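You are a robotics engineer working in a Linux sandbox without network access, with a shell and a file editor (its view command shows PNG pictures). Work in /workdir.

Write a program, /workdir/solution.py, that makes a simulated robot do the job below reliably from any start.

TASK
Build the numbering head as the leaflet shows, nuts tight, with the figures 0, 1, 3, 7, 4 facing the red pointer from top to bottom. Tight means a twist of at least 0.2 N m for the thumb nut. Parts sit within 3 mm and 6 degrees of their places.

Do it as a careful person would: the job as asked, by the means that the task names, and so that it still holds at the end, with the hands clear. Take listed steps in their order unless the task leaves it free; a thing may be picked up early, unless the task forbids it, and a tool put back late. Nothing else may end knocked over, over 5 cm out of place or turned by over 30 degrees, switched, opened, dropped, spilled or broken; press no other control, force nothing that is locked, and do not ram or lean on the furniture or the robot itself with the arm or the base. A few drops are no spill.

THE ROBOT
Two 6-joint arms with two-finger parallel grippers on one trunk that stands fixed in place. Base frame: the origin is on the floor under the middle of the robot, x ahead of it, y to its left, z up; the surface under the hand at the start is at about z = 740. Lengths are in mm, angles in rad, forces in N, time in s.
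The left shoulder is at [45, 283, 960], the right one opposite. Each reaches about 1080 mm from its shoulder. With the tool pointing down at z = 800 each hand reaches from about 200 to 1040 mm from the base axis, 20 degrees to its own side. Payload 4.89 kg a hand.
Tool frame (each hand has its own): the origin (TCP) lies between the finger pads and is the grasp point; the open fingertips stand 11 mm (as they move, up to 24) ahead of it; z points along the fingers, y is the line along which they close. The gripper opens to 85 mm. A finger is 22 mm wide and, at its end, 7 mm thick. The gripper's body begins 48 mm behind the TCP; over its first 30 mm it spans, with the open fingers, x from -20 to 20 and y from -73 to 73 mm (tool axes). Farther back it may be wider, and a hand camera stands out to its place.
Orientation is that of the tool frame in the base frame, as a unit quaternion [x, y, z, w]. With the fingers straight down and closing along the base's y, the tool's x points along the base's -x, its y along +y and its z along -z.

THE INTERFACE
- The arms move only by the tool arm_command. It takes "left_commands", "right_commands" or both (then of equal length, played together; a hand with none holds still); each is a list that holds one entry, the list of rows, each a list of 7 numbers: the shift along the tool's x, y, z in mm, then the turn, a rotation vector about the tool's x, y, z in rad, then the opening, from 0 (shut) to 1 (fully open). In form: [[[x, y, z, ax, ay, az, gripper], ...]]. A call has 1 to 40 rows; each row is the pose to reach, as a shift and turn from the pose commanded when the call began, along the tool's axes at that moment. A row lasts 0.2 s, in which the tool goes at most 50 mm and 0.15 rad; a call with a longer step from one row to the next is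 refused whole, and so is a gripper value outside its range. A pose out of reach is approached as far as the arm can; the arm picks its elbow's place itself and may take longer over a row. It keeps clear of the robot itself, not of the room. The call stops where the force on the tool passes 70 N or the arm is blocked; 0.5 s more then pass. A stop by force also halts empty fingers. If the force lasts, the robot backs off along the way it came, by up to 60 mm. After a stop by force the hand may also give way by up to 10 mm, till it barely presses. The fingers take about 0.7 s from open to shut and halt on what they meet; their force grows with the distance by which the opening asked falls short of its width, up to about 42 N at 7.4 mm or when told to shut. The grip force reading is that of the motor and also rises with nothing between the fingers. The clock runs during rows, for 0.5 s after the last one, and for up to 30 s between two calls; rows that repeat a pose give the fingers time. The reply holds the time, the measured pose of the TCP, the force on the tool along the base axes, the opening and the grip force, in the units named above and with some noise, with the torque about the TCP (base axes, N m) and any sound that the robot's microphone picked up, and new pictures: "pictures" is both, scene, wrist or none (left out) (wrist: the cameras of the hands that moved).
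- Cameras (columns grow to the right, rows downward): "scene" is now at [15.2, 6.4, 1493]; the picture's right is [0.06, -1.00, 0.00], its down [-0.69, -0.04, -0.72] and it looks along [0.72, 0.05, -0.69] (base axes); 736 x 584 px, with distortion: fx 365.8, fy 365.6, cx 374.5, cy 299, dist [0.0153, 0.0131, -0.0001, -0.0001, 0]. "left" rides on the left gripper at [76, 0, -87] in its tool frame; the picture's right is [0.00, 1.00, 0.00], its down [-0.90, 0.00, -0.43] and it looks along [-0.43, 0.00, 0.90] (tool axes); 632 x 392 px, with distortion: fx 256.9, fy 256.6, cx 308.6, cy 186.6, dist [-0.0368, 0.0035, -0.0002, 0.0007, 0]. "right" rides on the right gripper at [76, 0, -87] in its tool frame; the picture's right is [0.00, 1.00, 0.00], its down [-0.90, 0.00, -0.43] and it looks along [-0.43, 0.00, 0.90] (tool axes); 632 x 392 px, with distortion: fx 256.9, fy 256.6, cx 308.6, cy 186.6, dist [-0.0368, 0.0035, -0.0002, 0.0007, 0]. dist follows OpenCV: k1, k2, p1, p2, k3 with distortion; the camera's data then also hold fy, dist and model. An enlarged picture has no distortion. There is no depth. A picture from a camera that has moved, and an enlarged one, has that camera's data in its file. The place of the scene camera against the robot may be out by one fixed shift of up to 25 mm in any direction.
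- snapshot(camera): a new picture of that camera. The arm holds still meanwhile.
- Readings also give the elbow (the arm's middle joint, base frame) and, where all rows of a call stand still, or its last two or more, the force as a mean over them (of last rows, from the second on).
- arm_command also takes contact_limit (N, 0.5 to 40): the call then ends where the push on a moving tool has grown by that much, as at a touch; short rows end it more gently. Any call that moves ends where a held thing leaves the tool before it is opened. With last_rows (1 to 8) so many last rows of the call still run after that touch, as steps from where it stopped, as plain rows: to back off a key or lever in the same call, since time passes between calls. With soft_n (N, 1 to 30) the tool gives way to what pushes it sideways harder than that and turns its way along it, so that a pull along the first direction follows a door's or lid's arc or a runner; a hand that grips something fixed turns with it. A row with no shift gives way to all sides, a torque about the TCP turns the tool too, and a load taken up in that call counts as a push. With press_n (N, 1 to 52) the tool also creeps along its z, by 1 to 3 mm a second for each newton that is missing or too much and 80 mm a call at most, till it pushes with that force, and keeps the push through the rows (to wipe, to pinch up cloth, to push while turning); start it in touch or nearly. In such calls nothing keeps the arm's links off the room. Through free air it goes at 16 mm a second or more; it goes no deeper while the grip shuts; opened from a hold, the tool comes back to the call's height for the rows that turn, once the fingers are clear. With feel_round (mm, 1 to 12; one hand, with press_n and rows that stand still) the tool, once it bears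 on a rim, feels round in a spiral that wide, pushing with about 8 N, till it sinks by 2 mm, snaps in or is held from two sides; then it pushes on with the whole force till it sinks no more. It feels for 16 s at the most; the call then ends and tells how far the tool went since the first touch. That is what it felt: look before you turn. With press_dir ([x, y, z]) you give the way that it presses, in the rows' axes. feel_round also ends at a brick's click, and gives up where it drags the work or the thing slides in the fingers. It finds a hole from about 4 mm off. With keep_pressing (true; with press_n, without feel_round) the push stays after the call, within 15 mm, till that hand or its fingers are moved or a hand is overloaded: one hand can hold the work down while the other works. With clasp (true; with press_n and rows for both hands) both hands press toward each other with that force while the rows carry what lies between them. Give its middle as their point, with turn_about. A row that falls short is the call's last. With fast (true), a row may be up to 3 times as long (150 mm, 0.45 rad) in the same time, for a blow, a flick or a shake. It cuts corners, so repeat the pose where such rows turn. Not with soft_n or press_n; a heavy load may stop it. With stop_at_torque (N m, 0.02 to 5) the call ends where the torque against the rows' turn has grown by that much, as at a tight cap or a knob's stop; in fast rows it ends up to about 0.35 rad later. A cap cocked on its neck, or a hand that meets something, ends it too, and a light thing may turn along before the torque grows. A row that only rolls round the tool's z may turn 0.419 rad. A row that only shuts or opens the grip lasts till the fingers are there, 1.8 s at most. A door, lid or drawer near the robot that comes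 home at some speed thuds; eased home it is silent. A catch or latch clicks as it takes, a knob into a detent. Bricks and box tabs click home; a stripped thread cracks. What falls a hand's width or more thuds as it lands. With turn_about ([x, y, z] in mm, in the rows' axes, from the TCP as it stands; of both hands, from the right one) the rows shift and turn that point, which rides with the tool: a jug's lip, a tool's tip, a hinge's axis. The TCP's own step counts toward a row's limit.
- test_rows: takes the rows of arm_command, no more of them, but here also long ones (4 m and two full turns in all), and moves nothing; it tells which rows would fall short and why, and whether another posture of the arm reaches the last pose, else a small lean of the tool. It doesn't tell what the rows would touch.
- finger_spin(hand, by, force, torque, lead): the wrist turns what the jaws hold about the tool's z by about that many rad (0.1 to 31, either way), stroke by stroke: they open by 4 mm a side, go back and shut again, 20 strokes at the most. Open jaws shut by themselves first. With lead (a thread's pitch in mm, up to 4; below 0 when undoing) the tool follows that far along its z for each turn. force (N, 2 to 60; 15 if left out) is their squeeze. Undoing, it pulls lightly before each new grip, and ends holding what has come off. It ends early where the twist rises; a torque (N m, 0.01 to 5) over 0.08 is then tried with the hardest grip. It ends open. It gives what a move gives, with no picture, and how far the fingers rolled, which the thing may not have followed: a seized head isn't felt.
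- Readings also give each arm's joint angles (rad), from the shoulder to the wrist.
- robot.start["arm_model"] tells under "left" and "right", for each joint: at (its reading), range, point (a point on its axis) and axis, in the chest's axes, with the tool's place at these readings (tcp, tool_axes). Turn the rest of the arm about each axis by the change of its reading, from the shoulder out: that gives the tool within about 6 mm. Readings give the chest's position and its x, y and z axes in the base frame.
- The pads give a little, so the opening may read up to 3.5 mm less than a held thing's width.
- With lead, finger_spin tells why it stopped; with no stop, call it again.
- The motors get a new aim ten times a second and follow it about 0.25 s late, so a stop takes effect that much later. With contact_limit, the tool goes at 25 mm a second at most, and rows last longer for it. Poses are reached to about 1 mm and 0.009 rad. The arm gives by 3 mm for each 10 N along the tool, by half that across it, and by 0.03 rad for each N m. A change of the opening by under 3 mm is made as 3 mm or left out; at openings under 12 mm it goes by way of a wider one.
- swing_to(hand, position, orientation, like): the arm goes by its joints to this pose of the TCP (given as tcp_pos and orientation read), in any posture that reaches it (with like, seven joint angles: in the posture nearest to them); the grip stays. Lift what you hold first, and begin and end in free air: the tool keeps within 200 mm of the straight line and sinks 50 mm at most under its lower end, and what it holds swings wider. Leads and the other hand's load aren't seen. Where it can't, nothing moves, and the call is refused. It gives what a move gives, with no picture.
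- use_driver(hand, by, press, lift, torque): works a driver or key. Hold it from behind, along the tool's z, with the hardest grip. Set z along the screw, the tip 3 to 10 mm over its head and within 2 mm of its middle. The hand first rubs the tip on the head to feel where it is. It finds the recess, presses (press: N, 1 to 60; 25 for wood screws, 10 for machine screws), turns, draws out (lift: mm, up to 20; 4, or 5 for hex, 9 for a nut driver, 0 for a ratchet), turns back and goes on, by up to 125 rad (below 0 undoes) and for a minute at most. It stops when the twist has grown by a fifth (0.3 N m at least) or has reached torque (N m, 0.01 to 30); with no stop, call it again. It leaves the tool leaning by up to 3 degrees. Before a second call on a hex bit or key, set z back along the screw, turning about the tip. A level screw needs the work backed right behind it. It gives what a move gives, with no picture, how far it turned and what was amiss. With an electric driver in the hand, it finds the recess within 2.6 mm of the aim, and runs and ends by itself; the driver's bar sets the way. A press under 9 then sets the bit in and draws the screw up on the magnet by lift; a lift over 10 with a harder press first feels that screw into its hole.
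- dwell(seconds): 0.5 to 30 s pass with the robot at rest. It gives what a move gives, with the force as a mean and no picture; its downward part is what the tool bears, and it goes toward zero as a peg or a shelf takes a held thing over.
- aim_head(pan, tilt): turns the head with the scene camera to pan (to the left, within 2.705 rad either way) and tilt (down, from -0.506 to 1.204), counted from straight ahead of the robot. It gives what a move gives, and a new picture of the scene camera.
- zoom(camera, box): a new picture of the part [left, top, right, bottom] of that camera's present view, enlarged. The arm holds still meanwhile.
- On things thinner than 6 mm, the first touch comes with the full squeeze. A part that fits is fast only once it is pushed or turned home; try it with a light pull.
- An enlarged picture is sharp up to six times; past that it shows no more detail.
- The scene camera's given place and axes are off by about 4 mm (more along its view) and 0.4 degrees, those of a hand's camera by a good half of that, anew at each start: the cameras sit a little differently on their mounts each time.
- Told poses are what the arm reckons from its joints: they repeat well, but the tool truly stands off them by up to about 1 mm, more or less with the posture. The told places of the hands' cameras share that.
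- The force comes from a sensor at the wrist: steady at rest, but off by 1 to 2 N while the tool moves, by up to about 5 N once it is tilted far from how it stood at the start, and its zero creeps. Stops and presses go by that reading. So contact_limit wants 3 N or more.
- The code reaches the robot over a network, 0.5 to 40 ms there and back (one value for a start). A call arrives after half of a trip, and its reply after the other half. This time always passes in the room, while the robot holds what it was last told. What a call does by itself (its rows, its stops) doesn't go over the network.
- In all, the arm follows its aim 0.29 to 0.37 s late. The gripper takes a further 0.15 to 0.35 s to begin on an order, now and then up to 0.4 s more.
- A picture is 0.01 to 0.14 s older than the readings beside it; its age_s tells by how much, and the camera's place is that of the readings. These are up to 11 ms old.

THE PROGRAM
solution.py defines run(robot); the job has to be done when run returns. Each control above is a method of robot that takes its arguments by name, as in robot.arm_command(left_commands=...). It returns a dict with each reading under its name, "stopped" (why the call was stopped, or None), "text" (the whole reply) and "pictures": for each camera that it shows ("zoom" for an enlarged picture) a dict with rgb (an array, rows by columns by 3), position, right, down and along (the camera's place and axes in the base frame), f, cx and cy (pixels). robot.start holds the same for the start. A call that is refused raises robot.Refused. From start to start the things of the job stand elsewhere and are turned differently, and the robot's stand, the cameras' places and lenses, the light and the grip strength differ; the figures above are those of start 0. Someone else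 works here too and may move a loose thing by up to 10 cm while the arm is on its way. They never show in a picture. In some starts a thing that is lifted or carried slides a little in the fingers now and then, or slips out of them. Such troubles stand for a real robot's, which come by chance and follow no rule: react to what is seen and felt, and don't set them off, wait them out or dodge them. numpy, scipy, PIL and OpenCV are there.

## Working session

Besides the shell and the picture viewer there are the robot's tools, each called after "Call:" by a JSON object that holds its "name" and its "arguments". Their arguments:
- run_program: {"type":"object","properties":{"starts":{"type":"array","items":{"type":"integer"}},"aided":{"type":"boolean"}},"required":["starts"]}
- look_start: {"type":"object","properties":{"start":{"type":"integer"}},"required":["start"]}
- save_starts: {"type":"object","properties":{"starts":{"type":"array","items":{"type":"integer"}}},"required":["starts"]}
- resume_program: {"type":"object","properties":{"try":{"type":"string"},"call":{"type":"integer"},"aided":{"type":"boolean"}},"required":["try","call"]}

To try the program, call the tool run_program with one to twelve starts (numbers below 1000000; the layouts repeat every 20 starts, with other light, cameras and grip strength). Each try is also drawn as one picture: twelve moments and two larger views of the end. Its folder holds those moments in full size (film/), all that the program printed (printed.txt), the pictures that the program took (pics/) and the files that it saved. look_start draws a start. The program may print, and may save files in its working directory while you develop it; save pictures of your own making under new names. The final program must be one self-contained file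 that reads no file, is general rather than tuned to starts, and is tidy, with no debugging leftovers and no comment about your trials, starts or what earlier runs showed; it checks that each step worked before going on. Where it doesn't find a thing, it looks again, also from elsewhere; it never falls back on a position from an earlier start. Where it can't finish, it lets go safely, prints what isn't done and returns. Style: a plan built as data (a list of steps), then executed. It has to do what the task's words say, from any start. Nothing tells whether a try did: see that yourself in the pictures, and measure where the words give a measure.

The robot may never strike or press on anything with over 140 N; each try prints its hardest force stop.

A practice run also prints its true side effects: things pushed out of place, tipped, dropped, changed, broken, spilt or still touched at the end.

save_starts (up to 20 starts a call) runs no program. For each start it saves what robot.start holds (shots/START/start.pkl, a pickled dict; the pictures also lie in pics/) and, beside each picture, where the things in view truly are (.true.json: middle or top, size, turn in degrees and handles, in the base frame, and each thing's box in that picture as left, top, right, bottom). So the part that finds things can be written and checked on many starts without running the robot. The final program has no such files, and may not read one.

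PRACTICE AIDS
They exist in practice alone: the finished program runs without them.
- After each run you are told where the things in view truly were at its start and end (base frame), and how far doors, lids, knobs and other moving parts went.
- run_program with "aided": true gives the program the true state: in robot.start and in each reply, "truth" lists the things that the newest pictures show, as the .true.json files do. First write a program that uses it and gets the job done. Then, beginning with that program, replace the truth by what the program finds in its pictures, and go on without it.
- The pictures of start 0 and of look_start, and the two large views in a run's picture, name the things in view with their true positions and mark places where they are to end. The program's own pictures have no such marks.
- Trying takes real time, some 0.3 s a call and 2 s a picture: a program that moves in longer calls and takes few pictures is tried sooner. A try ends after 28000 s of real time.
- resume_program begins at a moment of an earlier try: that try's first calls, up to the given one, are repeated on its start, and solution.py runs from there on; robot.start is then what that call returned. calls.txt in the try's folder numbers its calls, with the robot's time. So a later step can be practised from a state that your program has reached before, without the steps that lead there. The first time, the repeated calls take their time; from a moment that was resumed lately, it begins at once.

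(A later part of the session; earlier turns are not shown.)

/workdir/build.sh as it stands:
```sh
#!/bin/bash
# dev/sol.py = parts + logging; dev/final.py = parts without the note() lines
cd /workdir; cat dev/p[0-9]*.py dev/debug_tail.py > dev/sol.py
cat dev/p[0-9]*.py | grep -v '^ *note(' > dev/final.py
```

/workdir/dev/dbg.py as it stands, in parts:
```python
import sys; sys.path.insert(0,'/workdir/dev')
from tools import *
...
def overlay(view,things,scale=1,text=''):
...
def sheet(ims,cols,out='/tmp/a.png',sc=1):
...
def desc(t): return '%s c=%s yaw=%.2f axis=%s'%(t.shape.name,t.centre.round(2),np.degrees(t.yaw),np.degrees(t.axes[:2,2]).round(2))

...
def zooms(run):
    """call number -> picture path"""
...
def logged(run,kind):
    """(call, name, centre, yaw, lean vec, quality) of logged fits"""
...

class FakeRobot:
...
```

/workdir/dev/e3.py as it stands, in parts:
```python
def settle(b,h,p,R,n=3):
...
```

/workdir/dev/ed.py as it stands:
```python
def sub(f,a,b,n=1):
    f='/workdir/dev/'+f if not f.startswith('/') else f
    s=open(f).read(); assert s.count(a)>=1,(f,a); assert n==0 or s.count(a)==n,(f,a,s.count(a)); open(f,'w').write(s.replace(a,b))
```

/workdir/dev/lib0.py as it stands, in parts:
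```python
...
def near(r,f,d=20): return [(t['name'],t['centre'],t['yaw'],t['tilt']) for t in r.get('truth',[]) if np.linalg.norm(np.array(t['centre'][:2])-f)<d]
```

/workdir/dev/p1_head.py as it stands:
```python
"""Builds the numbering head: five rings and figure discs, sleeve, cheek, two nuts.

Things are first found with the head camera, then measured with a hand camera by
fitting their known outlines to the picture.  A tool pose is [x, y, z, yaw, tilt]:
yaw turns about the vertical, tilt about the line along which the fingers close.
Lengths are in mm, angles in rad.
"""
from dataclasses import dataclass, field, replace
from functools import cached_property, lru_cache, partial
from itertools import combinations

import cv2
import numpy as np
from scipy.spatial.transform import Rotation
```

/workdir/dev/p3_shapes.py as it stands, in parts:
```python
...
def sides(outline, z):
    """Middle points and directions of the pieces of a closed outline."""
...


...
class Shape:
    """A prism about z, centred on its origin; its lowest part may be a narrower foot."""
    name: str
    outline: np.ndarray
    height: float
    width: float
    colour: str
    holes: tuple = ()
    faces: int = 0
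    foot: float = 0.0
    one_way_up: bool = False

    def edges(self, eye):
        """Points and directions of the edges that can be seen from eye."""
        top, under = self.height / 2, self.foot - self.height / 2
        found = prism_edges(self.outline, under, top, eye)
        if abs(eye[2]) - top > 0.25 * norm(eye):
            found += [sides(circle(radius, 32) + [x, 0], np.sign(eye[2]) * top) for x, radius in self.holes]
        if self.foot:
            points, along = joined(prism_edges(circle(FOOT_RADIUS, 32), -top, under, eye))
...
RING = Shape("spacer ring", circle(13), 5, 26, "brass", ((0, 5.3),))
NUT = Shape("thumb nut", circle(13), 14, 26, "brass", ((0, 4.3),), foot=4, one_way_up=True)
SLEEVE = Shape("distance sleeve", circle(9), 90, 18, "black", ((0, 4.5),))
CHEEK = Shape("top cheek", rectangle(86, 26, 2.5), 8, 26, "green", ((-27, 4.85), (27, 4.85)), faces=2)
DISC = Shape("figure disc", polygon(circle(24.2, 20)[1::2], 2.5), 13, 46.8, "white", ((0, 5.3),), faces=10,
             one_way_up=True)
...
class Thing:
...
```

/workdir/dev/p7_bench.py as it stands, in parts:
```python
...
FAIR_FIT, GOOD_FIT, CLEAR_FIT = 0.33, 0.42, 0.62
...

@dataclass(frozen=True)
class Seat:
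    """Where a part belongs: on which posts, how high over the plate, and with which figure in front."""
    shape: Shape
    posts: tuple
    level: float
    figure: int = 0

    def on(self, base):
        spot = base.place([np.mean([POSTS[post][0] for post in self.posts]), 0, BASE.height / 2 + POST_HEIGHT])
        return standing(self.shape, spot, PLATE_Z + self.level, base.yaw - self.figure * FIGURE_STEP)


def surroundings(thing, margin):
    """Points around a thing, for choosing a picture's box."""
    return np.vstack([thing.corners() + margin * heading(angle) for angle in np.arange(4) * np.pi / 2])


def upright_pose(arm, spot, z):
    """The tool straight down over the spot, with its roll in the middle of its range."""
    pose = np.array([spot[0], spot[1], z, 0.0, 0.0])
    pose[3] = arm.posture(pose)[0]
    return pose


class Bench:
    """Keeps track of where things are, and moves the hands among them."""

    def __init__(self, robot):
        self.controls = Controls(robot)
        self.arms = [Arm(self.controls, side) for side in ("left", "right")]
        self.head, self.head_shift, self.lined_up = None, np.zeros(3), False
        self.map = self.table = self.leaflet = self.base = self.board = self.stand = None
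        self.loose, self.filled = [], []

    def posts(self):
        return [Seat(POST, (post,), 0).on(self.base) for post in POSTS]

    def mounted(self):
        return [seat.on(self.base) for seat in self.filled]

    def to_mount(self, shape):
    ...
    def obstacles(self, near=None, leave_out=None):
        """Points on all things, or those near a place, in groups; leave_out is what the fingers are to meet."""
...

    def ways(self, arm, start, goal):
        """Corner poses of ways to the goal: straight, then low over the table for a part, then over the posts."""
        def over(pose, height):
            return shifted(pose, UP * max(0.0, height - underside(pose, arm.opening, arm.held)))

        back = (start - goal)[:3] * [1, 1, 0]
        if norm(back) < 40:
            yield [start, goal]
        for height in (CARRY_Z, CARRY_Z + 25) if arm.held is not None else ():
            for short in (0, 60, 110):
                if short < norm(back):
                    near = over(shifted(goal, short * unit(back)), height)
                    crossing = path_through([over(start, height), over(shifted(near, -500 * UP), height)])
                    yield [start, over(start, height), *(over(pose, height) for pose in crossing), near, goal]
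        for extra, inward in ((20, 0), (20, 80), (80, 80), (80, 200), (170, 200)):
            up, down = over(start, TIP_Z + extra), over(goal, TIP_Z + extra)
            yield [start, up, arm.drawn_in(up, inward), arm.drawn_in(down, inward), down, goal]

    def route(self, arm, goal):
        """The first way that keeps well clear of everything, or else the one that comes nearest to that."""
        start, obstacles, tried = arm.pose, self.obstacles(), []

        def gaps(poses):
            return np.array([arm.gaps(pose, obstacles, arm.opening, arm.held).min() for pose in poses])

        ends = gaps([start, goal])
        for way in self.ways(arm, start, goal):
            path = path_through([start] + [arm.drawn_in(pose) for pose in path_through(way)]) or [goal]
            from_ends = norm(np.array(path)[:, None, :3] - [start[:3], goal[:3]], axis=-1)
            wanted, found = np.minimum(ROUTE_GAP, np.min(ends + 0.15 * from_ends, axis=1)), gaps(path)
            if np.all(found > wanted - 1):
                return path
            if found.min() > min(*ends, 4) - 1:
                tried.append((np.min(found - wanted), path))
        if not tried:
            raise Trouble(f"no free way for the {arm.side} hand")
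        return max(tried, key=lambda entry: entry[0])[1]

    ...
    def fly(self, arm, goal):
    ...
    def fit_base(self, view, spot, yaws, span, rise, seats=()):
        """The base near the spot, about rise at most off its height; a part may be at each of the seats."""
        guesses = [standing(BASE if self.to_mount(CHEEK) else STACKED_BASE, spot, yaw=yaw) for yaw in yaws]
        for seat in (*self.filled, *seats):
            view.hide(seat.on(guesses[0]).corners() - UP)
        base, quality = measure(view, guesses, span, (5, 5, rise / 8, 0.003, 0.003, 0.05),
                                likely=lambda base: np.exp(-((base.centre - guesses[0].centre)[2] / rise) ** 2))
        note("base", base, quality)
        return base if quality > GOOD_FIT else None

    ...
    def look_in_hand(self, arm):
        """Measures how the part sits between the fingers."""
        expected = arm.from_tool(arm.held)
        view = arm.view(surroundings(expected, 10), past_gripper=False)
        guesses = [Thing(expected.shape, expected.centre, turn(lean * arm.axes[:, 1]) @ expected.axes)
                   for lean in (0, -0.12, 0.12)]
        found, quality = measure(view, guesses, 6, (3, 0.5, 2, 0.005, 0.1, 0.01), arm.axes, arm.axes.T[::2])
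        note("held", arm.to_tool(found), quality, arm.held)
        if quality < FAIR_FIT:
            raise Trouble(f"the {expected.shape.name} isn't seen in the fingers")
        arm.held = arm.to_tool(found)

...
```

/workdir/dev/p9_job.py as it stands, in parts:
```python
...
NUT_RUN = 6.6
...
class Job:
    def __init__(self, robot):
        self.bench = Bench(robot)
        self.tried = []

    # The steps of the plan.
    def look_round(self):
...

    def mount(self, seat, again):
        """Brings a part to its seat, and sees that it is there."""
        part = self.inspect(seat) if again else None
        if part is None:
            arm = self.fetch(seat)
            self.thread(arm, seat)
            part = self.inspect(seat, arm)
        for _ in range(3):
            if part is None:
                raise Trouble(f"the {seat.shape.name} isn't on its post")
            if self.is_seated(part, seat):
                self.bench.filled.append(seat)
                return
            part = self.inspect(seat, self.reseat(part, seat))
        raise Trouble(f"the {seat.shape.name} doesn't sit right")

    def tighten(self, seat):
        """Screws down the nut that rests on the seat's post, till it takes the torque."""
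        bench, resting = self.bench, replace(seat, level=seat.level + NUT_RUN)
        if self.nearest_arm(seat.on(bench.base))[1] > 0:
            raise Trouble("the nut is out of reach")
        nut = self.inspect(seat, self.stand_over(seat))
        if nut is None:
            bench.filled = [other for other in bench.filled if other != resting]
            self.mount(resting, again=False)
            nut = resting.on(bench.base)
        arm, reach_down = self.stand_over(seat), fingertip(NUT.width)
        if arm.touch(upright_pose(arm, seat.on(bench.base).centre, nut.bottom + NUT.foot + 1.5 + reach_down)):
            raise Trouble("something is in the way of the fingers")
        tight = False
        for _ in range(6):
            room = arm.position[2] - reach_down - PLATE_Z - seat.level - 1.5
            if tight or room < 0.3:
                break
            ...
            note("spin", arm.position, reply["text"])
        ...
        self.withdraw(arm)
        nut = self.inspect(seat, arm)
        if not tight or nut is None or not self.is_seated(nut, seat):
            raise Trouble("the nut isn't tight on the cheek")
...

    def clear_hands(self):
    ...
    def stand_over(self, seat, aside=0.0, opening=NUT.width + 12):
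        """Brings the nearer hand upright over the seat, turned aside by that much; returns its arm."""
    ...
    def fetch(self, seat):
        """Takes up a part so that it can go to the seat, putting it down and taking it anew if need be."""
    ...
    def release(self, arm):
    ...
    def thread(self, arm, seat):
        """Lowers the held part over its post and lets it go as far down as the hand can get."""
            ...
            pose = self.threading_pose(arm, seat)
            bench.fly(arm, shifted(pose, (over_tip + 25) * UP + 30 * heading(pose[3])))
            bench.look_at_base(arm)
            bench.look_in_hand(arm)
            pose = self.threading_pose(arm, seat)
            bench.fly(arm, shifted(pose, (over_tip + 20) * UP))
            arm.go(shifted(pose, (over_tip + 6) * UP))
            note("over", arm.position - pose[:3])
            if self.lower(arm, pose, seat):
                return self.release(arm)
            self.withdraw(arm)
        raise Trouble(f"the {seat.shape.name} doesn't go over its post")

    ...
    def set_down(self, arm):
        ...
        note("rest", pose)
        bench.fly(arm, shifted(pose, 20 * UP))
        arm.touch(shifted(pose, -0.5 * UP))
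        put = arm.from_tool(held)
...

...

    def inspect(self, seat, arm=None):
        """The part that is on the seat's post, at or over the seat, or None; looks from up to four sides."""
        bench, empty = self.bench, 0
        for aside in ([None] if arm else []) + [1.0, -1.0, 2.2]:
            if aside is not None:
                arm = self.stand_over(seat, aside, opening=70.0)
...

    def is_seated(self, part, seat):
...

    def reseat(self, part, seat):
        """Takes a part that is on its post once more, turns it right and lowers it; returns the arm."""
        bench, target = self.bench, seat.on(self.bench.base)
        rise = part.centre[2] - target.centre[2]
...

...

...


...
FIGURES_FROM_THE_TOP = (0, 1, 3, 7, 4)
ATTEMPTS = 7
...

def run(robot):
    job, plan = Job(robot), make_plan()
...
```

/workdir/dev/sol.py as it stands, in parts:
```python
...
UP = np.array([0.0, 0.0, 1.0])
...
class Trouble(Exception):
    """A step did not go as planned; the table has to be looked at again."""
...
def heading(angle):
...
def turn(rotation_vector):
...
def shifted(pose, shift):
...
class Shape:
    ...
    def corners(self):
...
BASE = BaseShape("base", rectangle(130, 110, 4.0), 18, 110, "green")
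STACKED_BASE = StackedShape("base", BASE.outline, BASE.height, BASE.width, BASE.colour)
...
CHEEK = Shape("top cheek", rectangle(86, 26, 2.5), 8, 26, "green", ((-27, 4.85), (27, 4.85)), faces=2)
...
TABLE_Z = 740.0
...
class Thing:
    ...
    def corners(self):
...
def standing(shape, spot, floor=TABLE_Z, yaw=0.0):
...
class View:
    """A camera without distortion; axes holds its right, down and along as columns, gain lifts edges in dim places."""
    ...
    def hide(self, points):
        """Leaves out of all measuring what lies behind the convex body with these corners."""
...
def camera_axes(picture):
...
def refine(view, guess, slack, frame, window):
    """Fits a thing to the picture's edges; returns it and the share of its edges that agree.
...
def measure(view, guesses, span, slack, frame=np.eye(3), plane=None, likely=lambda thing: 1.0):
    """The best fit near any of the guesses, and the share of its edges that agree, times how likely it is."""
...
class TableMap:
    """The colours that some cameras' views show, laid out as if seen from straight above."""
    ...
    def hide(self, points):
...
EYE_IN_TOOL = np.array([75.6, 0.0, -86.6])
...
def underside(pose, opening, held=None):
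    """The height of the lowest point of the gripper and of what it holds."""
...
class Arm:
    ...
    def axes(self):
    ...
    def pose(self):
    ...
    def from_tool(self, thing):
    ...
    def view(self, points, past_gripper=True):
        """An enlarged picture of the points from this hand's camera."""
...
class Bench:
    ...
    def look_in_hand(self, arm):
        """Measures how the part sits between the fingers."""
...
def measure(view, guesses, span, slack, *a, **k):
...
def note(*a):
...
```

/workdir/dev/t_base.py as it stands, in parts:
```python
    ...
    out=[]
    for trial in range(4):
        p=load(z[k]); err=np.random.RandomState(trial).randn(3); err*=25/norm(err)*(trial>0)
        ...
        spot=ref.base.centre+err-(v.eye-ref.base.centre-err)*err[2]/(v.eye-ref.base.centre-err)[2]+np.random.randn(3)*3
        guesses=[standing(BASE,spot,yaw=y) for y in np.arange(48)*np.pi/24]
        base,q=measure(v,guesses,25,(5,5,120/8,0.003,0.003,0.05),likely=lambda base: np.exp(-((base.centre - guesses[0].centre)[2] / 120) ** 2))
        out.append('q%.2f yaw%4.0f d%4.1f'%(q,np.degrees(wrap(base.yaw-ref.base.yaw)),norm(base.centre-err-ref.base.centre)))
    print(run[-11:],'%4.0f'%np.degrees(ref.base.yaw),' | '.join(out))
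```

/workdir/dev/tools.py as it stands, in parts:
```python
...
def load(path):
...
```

```bash
cd /workdir && cat > /tmp/e.py <<'E'
import sys; sys.path.insert(0,'/workdir/dev')
from ed import sub
f='/workdir/dev/p7_bench.py'
s=open(f).read()
a=s.index('        guesses = [standing(BASE if self.to_mount(CHEEK)'); b=s.index('        note("base", base, quality)')
s=s[:a]+'''        shape = BASE if self.to_mount(CHEEK) else STACKED_BASE
        guesses = [standing(shape, spot, yaw=yaw) for yaw in yaws]
        for seat in (*self.filled, *seats):
            view.hide(seat.on(guesses[0]).corners() - UP)
        fit = partial(measure, view, slack=(5, 5, rise / 8, 0.003, 0.003, 0.05),
                      likely=lambda base: np.exp(-((base.bottom - TABLE_Z) / rise) ** 2))
        base, quality = fit(guesses, span)
        if quality < CLEAR_FIT:
            sight = (base.centre - view.eye) / (base.centre - view.eye)[2]
            guesses = [standing(shape, base.centre + sight * (floor - base.bottom), floor, base.yaw + more)
                       for floor in TABLE_Z + np.linspace(-0.2, 0.2, 5) * rise for more in np.arange(-3, 4) * 0.035]
            base, quality = max((base, quality), fit(guesses, 8), key=lambda entry: entry[1])
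'''+s[b:]
open(f,'w').write(s)
f='/workdir/dev/t_base.py'
s=open(f).read()
a=s.index('        guesses='); b=s.index('        out.append')
s=s[:a]+'''        log=[]; sol.note=lambda *a: log.append(a)
        Bench(FakeRobot(0)).fit_base(v,spot,np.arange(48)*np.pi/24,25,120); _,base,q=log[-1]
'''+s[b:]
s=s.replace('range(4)','(0,2)')
open(f,'w').write(s)
E
python3 /tmp/e.py && ./build.sh && cd dev && time python3 t_base.py; python3 - <<'E'
from dbg import *
for kind in ('base','held','seat','part'):
    q=sorted((round(x[5],2),r[-11:],x[0],x[1]) for r in glob.glob('/workdir/runs/01[78]_*') for x in logged(r,kind))
    print(kind,len(q),np.percentile([x[0] for x in q],[1,5,25,50,75]),q[:14])
E
```

```text
017_start45  -86 q0.73 yaw   0 d 0.3 | q0.69 yaw   0 d 1.5
017_start48 -169 q0.76 yaw  -0 d 0.0 | q0.73 yaw  -0 d 1.0
017_start54   32 q0.85 yaw  -0 d 0.1 | q0.72 yaw  -0 d18.8
017_start58 -175 q0.76 yaw  -0 d 0.7 | q0.77 yaw  -0 d10.7
017_start64   20 q0.85 yaw   0 d 0.1 | q0.76 yaw  -0 d20.2
017_start83    3 q0.69 yaw  -0 d 0.5 | q0.39 yaw-168 d16.0
018_start29    4 q0.75 yaw   0 d12.7 | q0.74 yaw   0 d12.7
018_start30   -0 q0.70 yaw   0 d 0.1 | q0.67 yaw   0 d 0.1
018_start31   -2 q0.70 yaw   0 d 0.6 | q0.67 yaw   0 d 2.8
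018_start32  -97 q0.83 yaw   0 d 3.4 | q0.78 yaw   0 d 2.5
018_start33   19 q0.78 yaw  -0 d18.2 | q0.77 yaw  -0 d18.1
018_start36  127 q0.83 yaw   0 d 0.2 | q0.79 yaw   0 d 0.3
018_start37  143 q0.86 yaw  -0 d 0.0 | q0.82 yaw  -0 d 0.3
018_start39  168 q0.82 yaw   0 d 0.2 | q0.79 yaw   0 d 0.2
018_start40 -172 q0.76 yaw  -0 d 0.3 | q0.76 yaw  -0 d 9.9
018_start78 -176 q0.83 yaw  -0 d10.3 | q0.82 yaw  -0 d10.8
base 658 [0.32 0.64 0.77 0.82 0.86] [(0.25, '017_start58', 271, 'base'), (0.25, '017_start58', 296, 'base'), (0.25, '017_start58', 320, 'base'), (0.26, '017_start58', 308, 'base'), (0.27, '017_start58', 313, 'base'), (0.29, '017_start58', 325, 'base'), (0.31, '017_start58', 276, 'base'), (0.32, '017_start58', 298, 'base'), (0.32, '017_start58', 301, 'base'), (0.34, '017_start58', 273, 'base'), (0.37, '017_start58', 310, 'base'), (0.38, '017_start58', 322, 'base'), (0.45, '018_start29', 7, 'base'), (0.5, '017_start58', 97, 'base')]
held 223 [0.5  0.61 0.72 0.77 0.84] [(0.33, '018_start29', 263, 'sleeve'), (0.47, '018_start29', 294, 'sleeve'), (0.5, '017_start54', 339, 'nut'), (0.51, '018_start36', 261, 'nut'), (0.56, '017_start45', 289, 'nut'), (0.56, '018_start32', 228, 'sleeve'), (0.56, '018_start40', 282, 'nut'), (0.57, '018_start29', 333, 'nut'), (0.57, '018_start37', 279, 'nut'), (0.6, '017_start54', 270, 'nut'), (0.61, '018_start37', 309, 'nut'), (0.61, '018_start78', 291, 'nut'), (0.62, '017_start48', 312, 'nut'), (0.62, '017_start54', 232, 'sleeve')]
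seat 401 [0.1  0.13 0.34 0.71 0.76] [(0.07, '018_start40', 270, 'nut'), (0.08, '018_start29', 75, 'disc'), (0.09, '018_start29', 71, 'disc'), (0.09, '018_start40', 266, 'nut'), (0.1, '017_start45', 275, 'nut'), (0.1, '018_start40', 271, 'nut'), (0.11, '017_start45', 271, 'nut'), (0.11, '018_start29', 392, 'nut'), (0.12, '017_start45', 272, 'nut'), (0.12, '017_start45', 276, 'nut'), (0.13, '018_start29', 282, 'sleeve'), (0.13, '018_start29', 378, 'nut'), (0.13, '018_start29', 379, 'nut'), (0.13, '018_start29', 410, 'nut')]
part 475 [0.27 0.62 0.82 0.87 0.9 ] [(0.04, '018_start40', 257, 'ring'), (0.09, '018_start31', 86, 'disc'), (0.1, '018_start78', 247, 'cheek'), (0.14, '017_start58', 89, 'disc'), (0.2, '017_start48', 82, 'disc'), (0.29, '018_start29', 420, 'nut'), (0.32, '018_start29', 384, 'nut'), (0.32, '018_start29', 402, 'nut'), (0.32, '018_start29', 474, 'nut'), (0.33, '018_start29', 365, 'nut'), (0.33, '018_start29', 456, 'nut'), (0.34, '018_start29', 438, 'nut'), (0.55, '018_start29', 382, 'nut'), (0.55, '018_start29', 400, 'nut')]
real	2m33.415s
user	2m27.860s
sys	0m4.185s
```

```bash
cd /workdir && cat > /tmp/e.py <<'E'
import sys; sys.path.insert(0,'/workdir/dev')
from ed import sub
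f='/workdir/dev/p7_bench.py'
s=open(f).read()
a=s.index('        shape = BASE if self.to_mount(CHEEK)'); b=s.index('        note("base", base, quality)')
s=s[:a]+'''        def fit(near, yaws, span, apart):
            sight = (near.centre - view.eye) / (near.centre - view.eye)[2]
            guesses = [standing(near.shape, near.centre + sight * (floor - near.bottom), floor, yaw)
                       for floor in TABLE_Z + np.unique(np.outer([-1, 1], np.arange(0, rise / 4, apart)))
                       for yaw in yaws]
            return measure(view, guesses, span, (5, 5, rise / 8, 0.003, 0.003, 0.05),
                           likely=lambda base: np.exp(-((base.bottom - TABLE_Z) / rise) ** 2))

        base = standing(BASE if self.to_mount(CHEEK) else STACKED_BASE, spot, yaw=yaws[0])
        for seat in (*self.filled, *seats):
            view.hide(seat.on(base).corners() - UP)
        base, quality = fit(base, yaws, span, 16)
        if quality < CLEAR_FIT:
            closer = fit(base, base.yaw + np.arange(-3, 4) * 0.035, 8, 7)
            base, quality = max((base, quality), closer, key=lambda entry: entry[1])
'''+s[b:]
open(f,'w').write(s)
E
python3 /tmp/e.py && ./build.sh && cd dev && time python3 t_base.py
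```

```text
017_start45  -86 q0.73 yaw   0 d 0.9 | q0.69 yaw   0 d 0.5
017_start48 -169 q0.76 yaw  -0 d 0.1 | q0.73 yaw  -0 d 0.5
017_start54   32 q0.86 yaw  -0 d 0.5 | q0.71 yaw  -0 d18.7
017_start58 -175 q0.76 yaw  -0 d 0.6 | q0.75 yaw  -0 d 0.0
017_start64   20 q0.86 yaw   0 d 0.5 | q0.76 yaw  -0 d19.3
017_start83    3 q0.69 yaw  -0 d 1.8 | q0.65 yaw  -0 d 0.8
018_start29    4 q0.75 yaw   0 d12.6 | q0.74 yaw   0 d12.5
018_start30   -0 q0.70 yaw   0 d 0.1 | q0.67 yaw   0 d 0.5
018_start31   -2 q0.70 yaw   0 d 0.4 | q0.67 yaw   0 d 2.1
018_start32  -97 q0.84 yaw   0 d 3.8 | q0.79 yaw   0 d 3.2
018_start33   19 q0.78 yaw  -0 d18.0 | q0.77 yaw  -0 d18.1
018_start36  127 q0.83 yaw   0 d 0.6 | q0.79 yaw   0 d 0.1
018_start37  143 q0.86 yaw  -0 d 0.0 | q0.82 yaw  -0 d 0.2
018_start39  168 q0.82 yaw   0 d 0.1 | q0.79 yaw   0 d 0.1
018_start40 -172 q0.78 yaw  -0 d 9.7 | q0.76 yaw  -0 d 9.4
018_start78 -176 q0.78 yaw  -0 d23.5 | q0.82 yaw  -0 d10.6
real	7m19.985s
user	7m11.511s
sys	0m10.370s
```

```bash
cd /workdir && cat > /tmp/e.py <<'E'
import sys; sys.path.insert(0,'/workdir/dev')
from ed import sub
f='/workdir/dev/p3_shapes.py'
sub(f,'''    """A prism about z, centred on its origin; its lowest part may be a narrower foot."""
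''','''    """A prism about z, centred on its origin; its lowest part may be a narrower foot.

    slide tells how far it can sink between the pads and still be held.
    """
''')
sub(f,"    one_way_up: bool = False\n","    slide: float = 0.0\n    one_way_up: bool = False\n")
sub(f,'''"black", ((0, 4.5),))''','''"black", ((0, 4.5),), slide=30)''')
f='/workdir/dev/p7_bench.py'
sub(f,'''    def ways(self, arm, start, goal):''','''    def ways(self, arm, held, start, goal):''')
sub(f,"height - underside(pose, arm.opening, arm.held)))","height - underside(pose, arm.opening, held)))")
sub(f,"CARRY_Z + 25) if arm.held is not None else ():","CARRY_Z + 25) if held is not None else ():")
sub(f,'''        start, obstacles, tried = arm.pose, self.obstacles(), []

        def gaps(poses):
            return np.array([arm.gaps(pose, obstacles, arm.opening, arm.held).min() for pose in poses])

        ends = gaps([start, goal])
        for way in self.ways(arm, start, goal):
''','''        start, obstacles, tried = arm.pose, self.obstacles(), []
        sunk = arm.held and replace(arm.held, centre=arm.held.centre - arm.held.shape.slide * UP @ arm.axes)

        def gaps(poses):
            return np.array([arm.gaps(pose, obstacles, arm.opening, sunk).min() for pose in poses])

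        ends = gaps([start, goal])
        for way in self.ways(arm, sunk, start, goal):
''')
sub(f,'''        view = arm.view(surroundings(expected, 10), past_gripper=False)
        guesses = [Thing(expected.shape, expected.centre, turn(lean * arm.axes[:, 1]) @ expected.axes)
                   for lean in (0, -0.12, 0.12)]
''','''        guesses = [Thing(expected.shape, expected.centre - slide * UP, turn(lean * arm.axes[:, 1]) @ expected.axes)
                   for slide in np.arange(0, expected.shape.slide + 1, 7.5) for lean in (0, -0.12, 0.12)]
        view = arm.view(np.vstack([surroundings(guess, 10) for guess in guesses]), past_gripper=False)
''')
f='/workdir/dev/p9_job.py'
sub(f,'''            bench.fly(arm, shifted(pose, (over_tip + 25) * UP + 30 * heading(pose[3])))
''','''            bench.fly(arm, shifted(pose, (over_tip + 25 + seat.shape.slide) * UP + 30 * heading(pose[3])))
''')
sub(f,'''            bench.fly(arm, shifted(pose, (over_tip + 20) * UP))
''','''            bench.fly(arm, shifted(pose, (over_tip + 20 + seat.shape.slide) * UP))
''')
sub(f,'''        bench.fly(arm, shifted(pose, 20 * UP))
''','''        bench.fly(arm, shifted(pose, (20 + held.shape.slide) * UP))
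''')
s=open(f).read()
a=s.index('    def mount(self'); b=s.index('    def tighten')
s=s[:a]+'''    def mount(self, seat):
        """Brings a part to its seat, unless an earlier attempt has got it on, and sees that it is there."""
        part = self.inspect(seat) if seat in self.begun else None
        self.begun.add(seat)
        if part is None:
            self.thread(self.fetch(seat), seat)
            part = self.inspect(seat)
        self.settle(part, seat)
        self.bench.filled.append(seat)

    def check(self, seat):
        """Sees that a part still sits right, while it can yet be got at."""
        self.settle(self.inspect(seat), seat)

'''+s[b:]
open(f,'w').write(s)
sub(f,"        self.tried = []\n","        self.tried, self.begun = [], set()\n")
sub(f,'''        nut = self.inspect(seat, self.stand_over(seat))
        if nut is None:
            bench.filled = [other for other in bench.filled if other != resting]
            self.mount(resting, again=False)
''','''        self.stand_over(seat)
        nut = self.inspect(seat)
        if nut is None:
            bench.filled = [other for other in bench.filled if other != resting]
            self.mount(resting)
''')
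sub(f,"        nut = self.inspect(seat, arm)\n","        nut = self.inspect(seat)\n")
sub(f,'''    def inspect(self, seat, arm=None):
        """The part that is on the seat's post, at or over the seat, or None; looks from up to four sides."""
        bench, empty = self.bench, 0
        for aside in ([None] if arm else []) + [1.0, -1.0, 2.2]:
''','''    def inspect(self, seat):
        """The part that is on the seat's post, at or over the seat, or None; looks from up to four sides."""
        bench, empty = self.bench, 0
        arm = next((arm for arm in bench.arms if not arm.is_parked), None)
        for aside in ([None] if arm else []) + [1.0, -1.0, 2.2]:
''')
sub(f,'''    def reseat(self, part, seat):
        """Takes a part that is on its post once more, turns it right and lowers it; returns the arm."""
''','''    def settle(self, part, seat):
        """Corrects the part that was seen on the post, till it sits right."""
        for corrections_left in (2, 1, 0):
            if part is None:
                raise Trouble(f"the {seat.shape.name} isn't on its post")
            if self.is_seated(part, seat):
                return
            if corrections_left:
                self.reseat(part, seat)
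                part = self.inspect(seat)
        raise Trouble(f"the {seat.shape.name} doesn't sit right")

    def reseat(self, part, seat):
        """Takes a part that is on its post once more, turns it right and lowers it."""
''')
sub(f,'''        self.release(arm)
        return arm
''','''        self.release(arm)
''')
s=open(f).read()
a=s.index('@dataclass\nclass Step')
s=s[:a]+'''@dataclass
class Step:
    words: str
    action: Callable
    arguments: tuple = ()


def make_plan():
    """The leaflet's steps, in its order."""
    plan = [Step("find the base and the parts", Job.look_round), Step("bring the base within reach", Job.bring_base_near)]
    level = 0.0
    for figure in reversed(FIGURES_FROM_THE_TOP):
        ring, disc = Seat(RING, ("front",), level), Seat(DISC, ("front",), level + RING.height, figure)
        plan += [Step(f"put on the ring under figure {figure}", Job.mount, (ring,)),
                 Step(f"put on the disc with figure {figure}", Job.mount, (disc,))]
        level = disc.level + DISC.height
    plan += [Step("put on the sleeve", Job.mount, (Seat(SLEEVE, ("rear",), 0.0),)),
             Step("check the top disc", Job.check, (disc,)),
             Step("put on the top cheek", Job.mount, (Seat(CHEEK, ("front", "rear"), level),))]
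    level += CHEEK.height
    for post in ("rear", "front"):
        plan += [Step(f"put on the {post} nut", Job.mount, (Seat(NUT, (post,), level + NUT_RUN),)),
                 Step(f"tighten the {post} nut", Job.tighten, (Seat(NUT, (post,), level),))]
    return plan + [Step("take the hands away", Job.clear_hands)]


def carry_out(job, step):
    """Tries a step till it has worked, with a fresh look at the table after each mishap."""
    for attempt in range(ATTEMPTS):
        try:
            if attempt:
                job.clear_hands()
                job.look_round()
            step.action(job, *step.arguments)
            return True
        except Trouble as trouble:
            print(f"{step.words}: {trouble}")
            note("TROUBLE", trouble)
    return False


'''+s[s.index('def run(robot)'):]
open(f,'w').write(s)
sub('/workdir/dev/p1_head.py',"from dataclasses","from collections.abc import Callable\nfrom dataclasses")
E
python3 /tmp/e.py && ./build.sh && cat dev/resume_tail.py dev/offline.py dev/brief.py
```

```text
# ---- resuming in the middle: the first SKIP steps of the plan count as done
def run(robot):
    import pickle
    first = pickle.load(open('/workdir/shots/%d/start.pkl' % START, 'rb'))
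    class R:
        start = first
        Refused = robot.Refused
        def __getattr__(self, n): return getattr(robot, n)
    job, plan = Job(R()), make_plan()
    b = job.bench
    b.controls.call('dwell', seconds=0.5)
    for arm in b.arms:
        arm.asked_opening = max(40., arm.opening); arm.play(np.zeros((2, 6)))
        if arm.position[2] < 950: arm.rise(950 - arm.position[2])
    b.find_fixtures()
    for step in plan[:SKIP]:
        if step.seat: b.filled = [o for o in b.filled if (o.shape, o.posts) != (NUT, step.seat.posts) or step.seat.shape is not NUT] + [step.seat]
    job.look_round()
    for step in plan[SKIP:STOP]:
        note("STEP", step.words)
        if not carry_out(job, step): print('FAILED', step.words); break
    job.clear_hands()
"""Plans every step on all layouts from the truth; prints grasps that are indirect or missing."""
import sys; sys.path.insert(0,'/workdir/dev')
from dbg import *
KIND={'spacer ring':RING,'figure disc':DISC,'thumb nut':NUT,'distance sleeve':SLEEVE,'top cheek':CHEEK}
def truth(n):
    seen={}
    for m in [k for k in (n,n+20,n+40,n+1000) if glob.glob('/workdir/shots/%d'%k)]:
        for f in glob.glob('/workdir/shots/%d/pics/*.true.json'%m):
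            for t in json.load(open(f))['things']: seen[(t['name'],round(t['centre'][0]/10),round(t['centre'][1]/10))]=t
    return list(seen.values())
def layout(n):
    b=Bench(FakeRobot(n)); T=truth(n)
    for t in T:
        c=np.array(t['centre']); yaw=np.radians(t['yaw']-90)
        if t['name'] in KIND:
            sh=KIND[t['name']]
            if any(norm(o.centre-c)<12 for o in b.loose): continue
            b.loose.append(standing(sh,c,{RING:RAIL_Z,SLEEVE:750}.get(sh,740),yaw))
        elif 'base' in t['name']: b.base=standing(BASE,c,yaw=yaw)
    b.find_holders(b.loose)
    c=load('/workdir/shots/%d/pics/000_scene.png'%n)
    D=[t for t in json.load(open('/workdir/shots/%d/pics/000_scene.true.json'%n))['things']]
    from scipy.optimize import least_squares
    e=least_squares(lambda e:np.concatenate([proj(c,np.array(t['centre'])-e)-[(t['box'][0]+t['box'][2])/2,(t['box'][1]+t['box'][3])/2] for t in D if 'box' in t and t['name'] in('figure disc','thumb nut','spacer ring')]+[e*0.03]),np.zeros(3),loss='soft_l1').x
    c['rgb']=cv2.undistort(c['rgb'],np.array([[c['f'],0,c['cx']],[0,c['f'],c['cy']],[0,0,1]]),np.array(c['dist']))
    m=TableMap([View(c,c['position']+e)]); b.table=m.table
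    try: b.leaflet=m.leaflet()
    except Trouble: print('no leaflet'); b.leaflet=Thing(LEAFLET,np.array([1500,0,872.]))
    for a in b.arms: a.bound=np.max(a.sign*GRID[b.table][:,1])-WALL_GAP
    return b
def plan_part(b,part,seat):
    round_base=b.obstacles(b.base.centre,leave_out=part)
    def price_after(arm,pose):
        held=in_tool(part,pose); q=resting_tilt(held)[1]
        if q or (part.shape is DISC and part.lean>1): return DETOUR*(1+2*q)
        return min(DETOUR,choose_threading(b,arm,held,seat,pose[3],round_base)[0])
    return choose_grasp(b,part,price_after)
if __name__=='__main__':
  for n in map(int,sys.argv[1:]):
    b=layout(n); out=[]
    for step in make_plan():
        s=step.seat
        if step.action!='mount': continue
        P=[t for t in b.loose if t.shape is s.shape]
        if not P: out.append('?'); b.filled.append(s); continue
        part=min(P,key=lambda t:(t.distance(b.base)>90,t.centre[0]))
        try: g=plan_part(b,part,s); out.append('%s%.0f%s'%(g.arm.side[0].upper(),np.degrees(g.pose[4]),'' if g.direct else '*'))
        except Trouble as t: out.append('NONE(%s)'%s.shape.name)
        b.loose.remove(part); b.filled.append(s)
    print(n,[round(a.bound) for a in b.arms],b.leaflet.centre[:2].round(),' '.join(out),flush=True)
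import sys,re,glob
for d in sys.argv[1:]:
    print('==',d); cur=None; out=[]
    for l in open(d+'/log.txt'):
        w=l.split()
        if len(w)<3: continue
        k=w[2]; n=lambda: [float(x) for x in re.findall(r'-?\d+\.\d*',l.split(k,1)[1])]
        if k=='STEP': out.append('\n%s %s %s:'%(w[0],w[1],' '.join(w[3:]).replace('put on the ','').replace('figure ','')[:14]))
        elif k=='grasp': g=n(); last='%s(%.1f,%.2f)%s'%(w[3][0].upper(),g[3],g[4],'' if w[-1]=='True' else '*')
        elif k=='part': out.append('p%s'%w[-1][1:])
        elif k=='plain': out.append('ANY')
        elif k=='grip': g=n(); out.append('%s g%.1f f%.0f'%(last if 'last' in dir() else '',g[3],g[6]))
        elif k=='held':
            a=re.findall(r'\[([^\]]*)\]',l); c1,a1,c0,a0=[[float(x) for x in s.split()] for s in a]; q=re.search(r'\] (\d\.\d+) ',l).group(1)
            out.append('h%s d%.1f/%.1f/%.0f'%(q[1:],c1[0]-c0[0],c1[2]-c0[2],a1[0]-a0[0]))
        elif k=='lowered': g=n(); out.append('drop%.0f'%g[3])
        elif k=='felt': out.append('FELT%.0f'%n()[2])
        elif k=='seat':
            a=re.findall(r'\[([^\]]*)\]',l); c1,a1,c0,a0=[[float(x) for x in s.split()] for s in a]; q=re.search(r'\] (\d\.\d+) ',l).group(1); y=[float(x) for x in re.findall(r' y(-?\d+\.\d)',l)]
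            out.append('s%s z%.1f'%(q[1:],c1[2]-c0[2])+(' y%.1f'%((y[0]-y[1]+18)%36-18) if 'disc' in l else ''))
        elif k=='base': 
            if float(w[-1])<0.65: out.append('b%s'%w[-1][1:])
        elif k=='TROUBLE': out.append('<<%s %s>>'%(w[0],' '.join(w[3:])[:60]))
        elif k=='SOUND': out.append('SOUND')
        elif k=='rest': out.append('REST')
        elif k=='spin': out.append('spin%s'%re.search(r'rolled: (\d+)',l).group(1))
    print(' '.join(out))
```

```bash
cd /workdir && python3 - <<'E'
import sys; sys.path.insert(0,'/workdir/dev')
from ed import sub
sub('dev/offline.py',"""        s=step.seat
        if step.action!='mount': continue
""","""        if step.action is not Job.mount: continue
        s=step.arguments[0]
""")
sub('dev/offline.py',"TableMap([View(c,c['position']+e)])","TableMap([[View(c,c['position']+e)]])")
sub('dev/resume_tail.py',"        if step.seat: b.filled = [o for o in b.filled if (o.shape, o.posts) != (NUT, step.seat.posts) or step.seat.shape is not NUT] + [step.seat]","        for seat in step.arguments if step.action is not Job.check else (): b.filled = [o for o in b.filled if (o.shape, o.posts) != (NUT, seat.posts) or seat.shape is not NUT] + [seat]")
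E
grep -n "step\.\|TableMap" dev/mc.py; cd dev && cat > t_slide.py <<'E'
from dbg import *
run='/workdir/runs/018_start29'; z=zooms(run); ims=[]
for k,side in((263,'right'),(294,'left')):
    p=load(z[k]); v=View(p)
    b=Bench(FakeRobot(0)); arm=b.arms[side=='right']
    A=v.axes@arm.camera_axes.T; pos=v.eye-A@EYE_IN_TOOL
    b.controls.readings=dict(b.controls.readings); b.controls.readings[side+'_tcp_pos']=pos; b.controls.readings[side+'_orientation']=Rotation.from_matrix(A).as_quat()
    arm.held=Thing(SLEEVE,np.array([0,0,33.8]),np.diag([-1.,1,-1])); arm.view=lambda *a,**k:v
    sol.note=lambda *a:print(desc(a[1]),a[2])
    b.look_in_hand(arm); ims.append(overlay(v,[arm.from_tool(arm.held)]))
sheet(ims,2)
E
python3 t_slide.py
```

```text
7:        s=step.seat
8:        if step.action!='mount': continue
distance sleeve c=[ 3.59  0.14 32.45] yaw=179.82 axis=[-6.39  0.57] 0.31286543320752985Traceback (most recent call last):
  File "<stdin>", line 3, in <module>
  File "/workdir/dev/ed.py", line 3, in sub
    s=open(f).read(); assert s.count(a)>=1,(f,a); assert n==0 or s.count(a)==n,(f,a,s.count(a)); open(f,'w').write(s.replace(a,b))
      ~~~~^^^
FileNotFoundError: [Errno 2] No such file or directory: '/workdir/dev/dev/offline.py'
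Traceback (most recent call last):
  File "/workdir/dev/t_slide.py", line 10, in <module>
    b.look_in_hand(arm); ims.append(overlay(v,[arm.from_tool(arm.held)]))
    ~~~~~~~~~~~~~~^^^^^
  File "/workdir/dev/sol.py", line 1223, in look_in_hand
    raise Trouble(f"the {expected.shape.name} isn't seen in the fingers")
sol.Trouble: the distance sleeve isn't seen in the fingers
```

View /tmp/a.png

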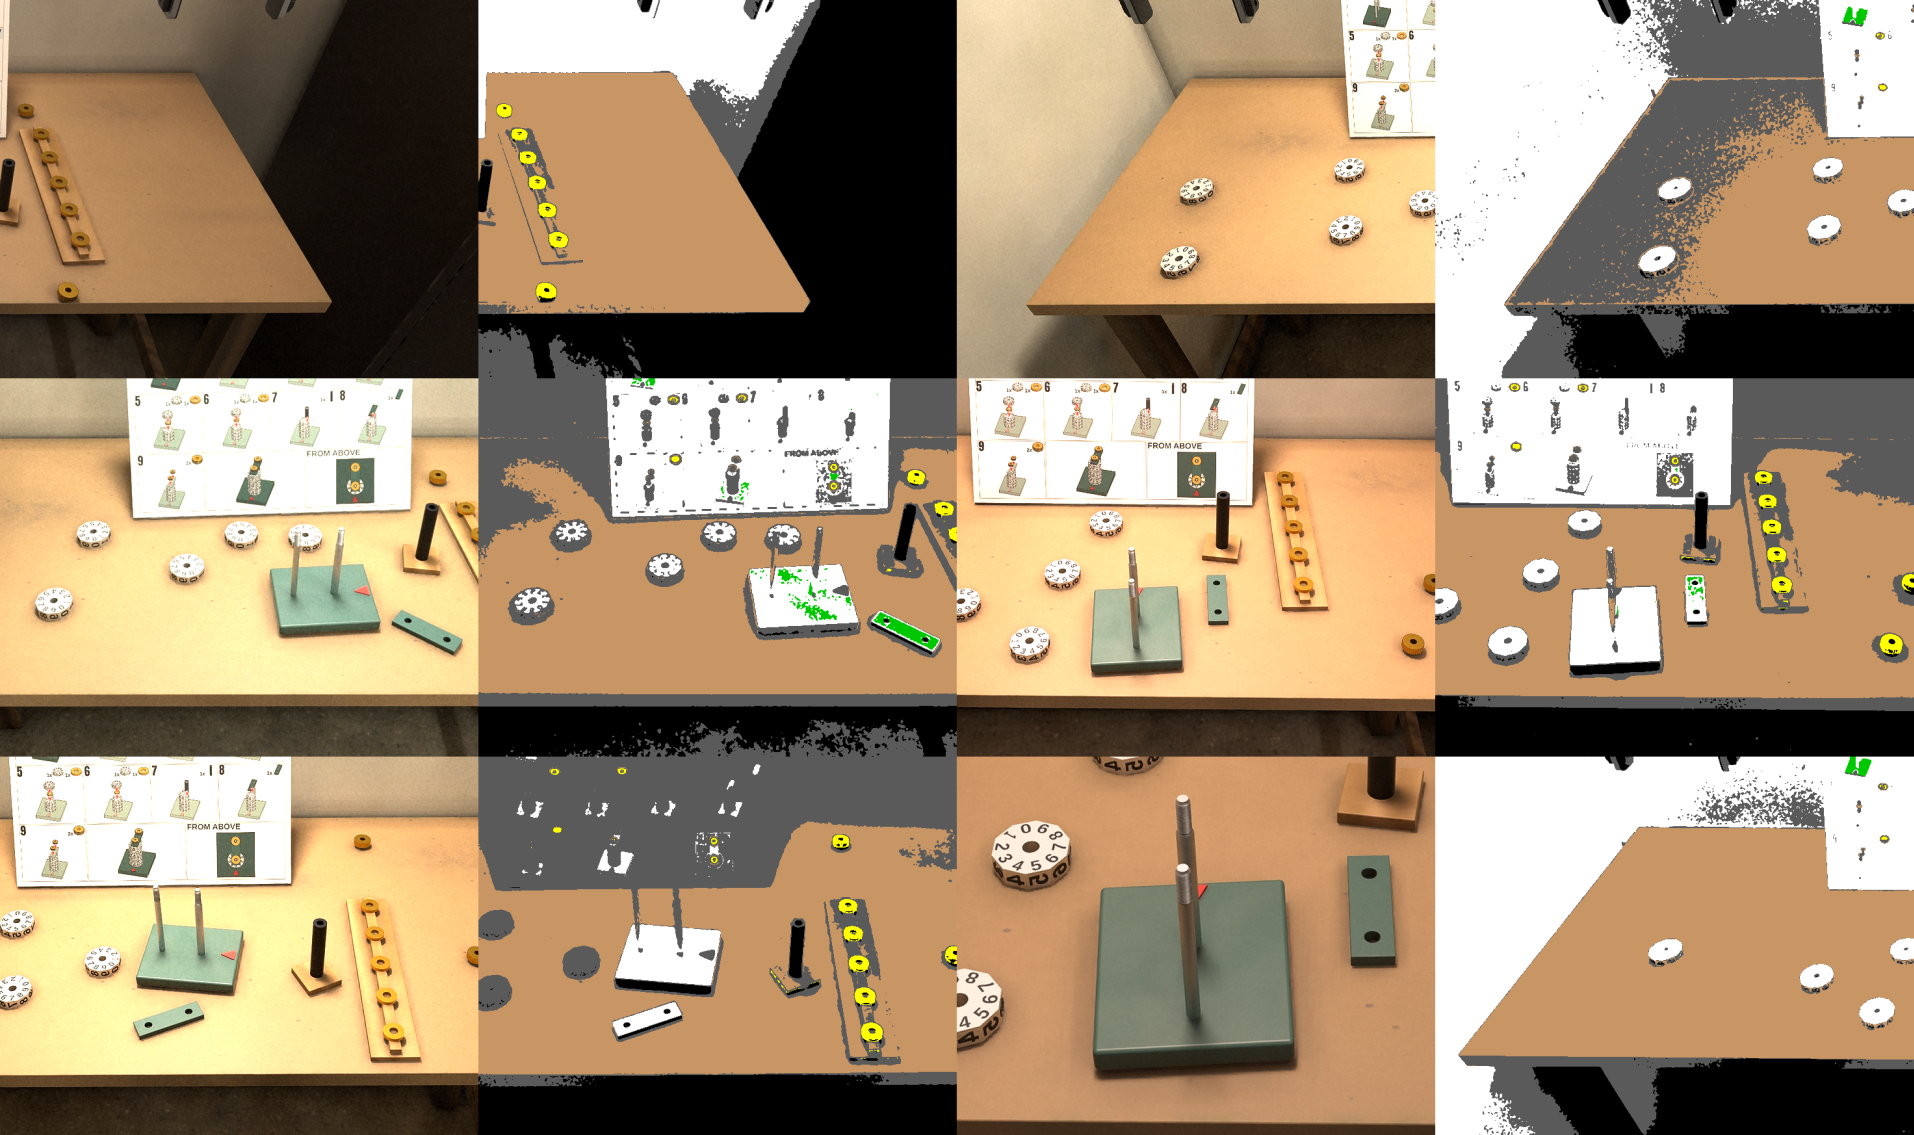

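```bash
cd /workdir && python3 - <<'E'
import sys; sys.path.insert(0,'/workdir/dev')
from ed import sub
for f in ('/workdir/dev/offline.py','/workdir/dev/mc.py'):
    sub(f,"""        s=step.seat
        if step.action!='mount': continue
""","""        if step.action is not Job.mount: continue
        s=step.arguments[0]
""")
sub('/workdir/dev/offline.py',"TableMap([View(c,c['position']+e)])","TableMap([[View(c,c['position']+e)]])")
sub('/workdir/dev/resume_tail.py',"        if step.seat: b.filled = [o for o in b.filled if (o.shape, o.posts) != (NUT, step.seat.posts) or step.seat.shape is not NUT] + [step.seat]","        for seat in step.arguments if step.action is not Job.check else (): b.filled = [o for o in b.filled if (o.shape, o.posts) != (NUT, seat.posts) or seat.shape is not NUT] + [seat]")
E
cd dev && cat > t_slide.py <<'E'
from dbg import *
run='/workdir/runs/018_start29'; z=zooms(run); ims=[]
for k,side in((263,'right'),(294,'left')):
    p=load(z[k]); v=View(p)
    b=Bench(FakeRobot(0)); arm=b.arms[side=='right']
    A=v.axes@arm.camera_axes.T; pos=v.eye-A@EYE_IN_TOOL
    res=[]
    for s in range(0,40,3):
      for x in (-6,-3,0,3,6):
        for lean in (-0.1,0,0.1):
            g=Thing(SLEEVE,pos+A@[x,0,33.8+s],turn(lean*A[:,1]))
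            t,q=refine(v,g,np.array((3, 1.5, 2, 0.02, 0.1, 0.01)),A,10)
            res.append((q,((t.centre-pos)@A).round(1),np.degrees(A.T@t.axes[:,2]).round(1),t))
    res.sort(key=lambda r:-r[0])
    for r in res[:4]: print(r[:3])
    ims.append(overlay(v,[res[0][3]],1.5))
sheet(ims,2)
E
python3 t_slide.py
```

```text
(0.6489864876868744, array([-1.9, -2. , 59.2]), array([  2.8,   0.8, -57.2]))
(0.6481023587596971, array([-2. , -2. , 59.3]), array([  2.8,   0.8, -57.2]))
(0.64755831724295, array([-2. , -2. , 59.4]), array([  2.7,   0.8, -57.2]))
(0.645612807763455, array([-2.1, -2. , 59.4]), array([  2.7,   0.8, -57.2]))
(0.8079684516798032, array([-0.5, -0.5, 61.2]), array([ -0.2,   0.1, -57.3]))
(0.8075180935886915, array([-0.5, -0.5, 61.1]), array([ -0.2,   0.1, -57.3]))
(0.8074921764972863, array([-0.5, -0.5, 61.2]), array([ -0.2,   0.1, -57.3]))
(0.8074370499731736, array([-0.5, -0.5, 61.1]), array([ -0.2,   0.1, -57.3]))
```

View /tmp/a.png

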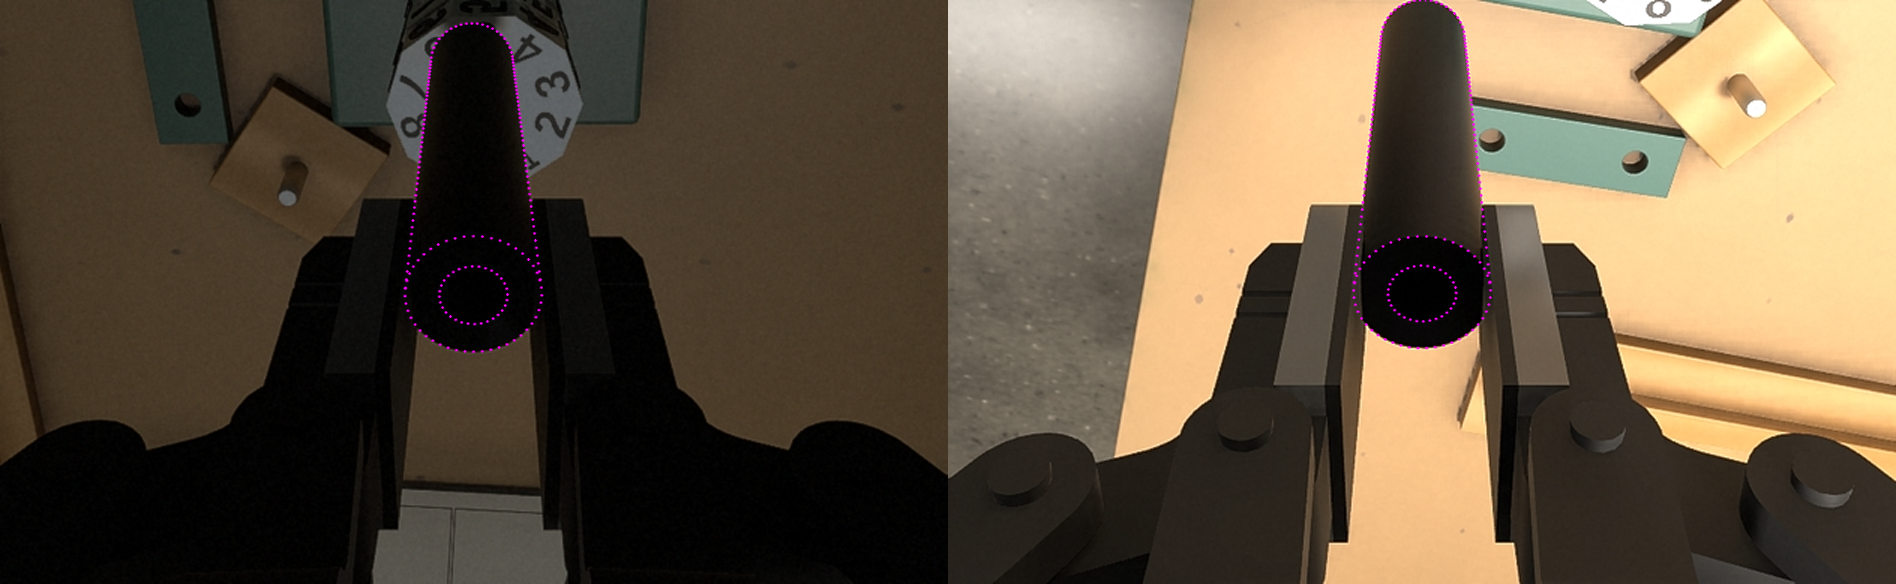

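```bash
cd /workdir && ./build.sh && cp dev/sol.py solution.py && cd dev && python3 offline.py 0 9
```

```text
0 [630, 522] [1007.   61.] R0 L36 R0 L-9 R0 L0 R18 L0 R27 L0 R0 L0 R0 R0
9 [720, 420] [1027.  126.] R0 L36 R0 L-9 R0 L-9 R9 L0 R36 L0 R0 R0 R0 R9
```

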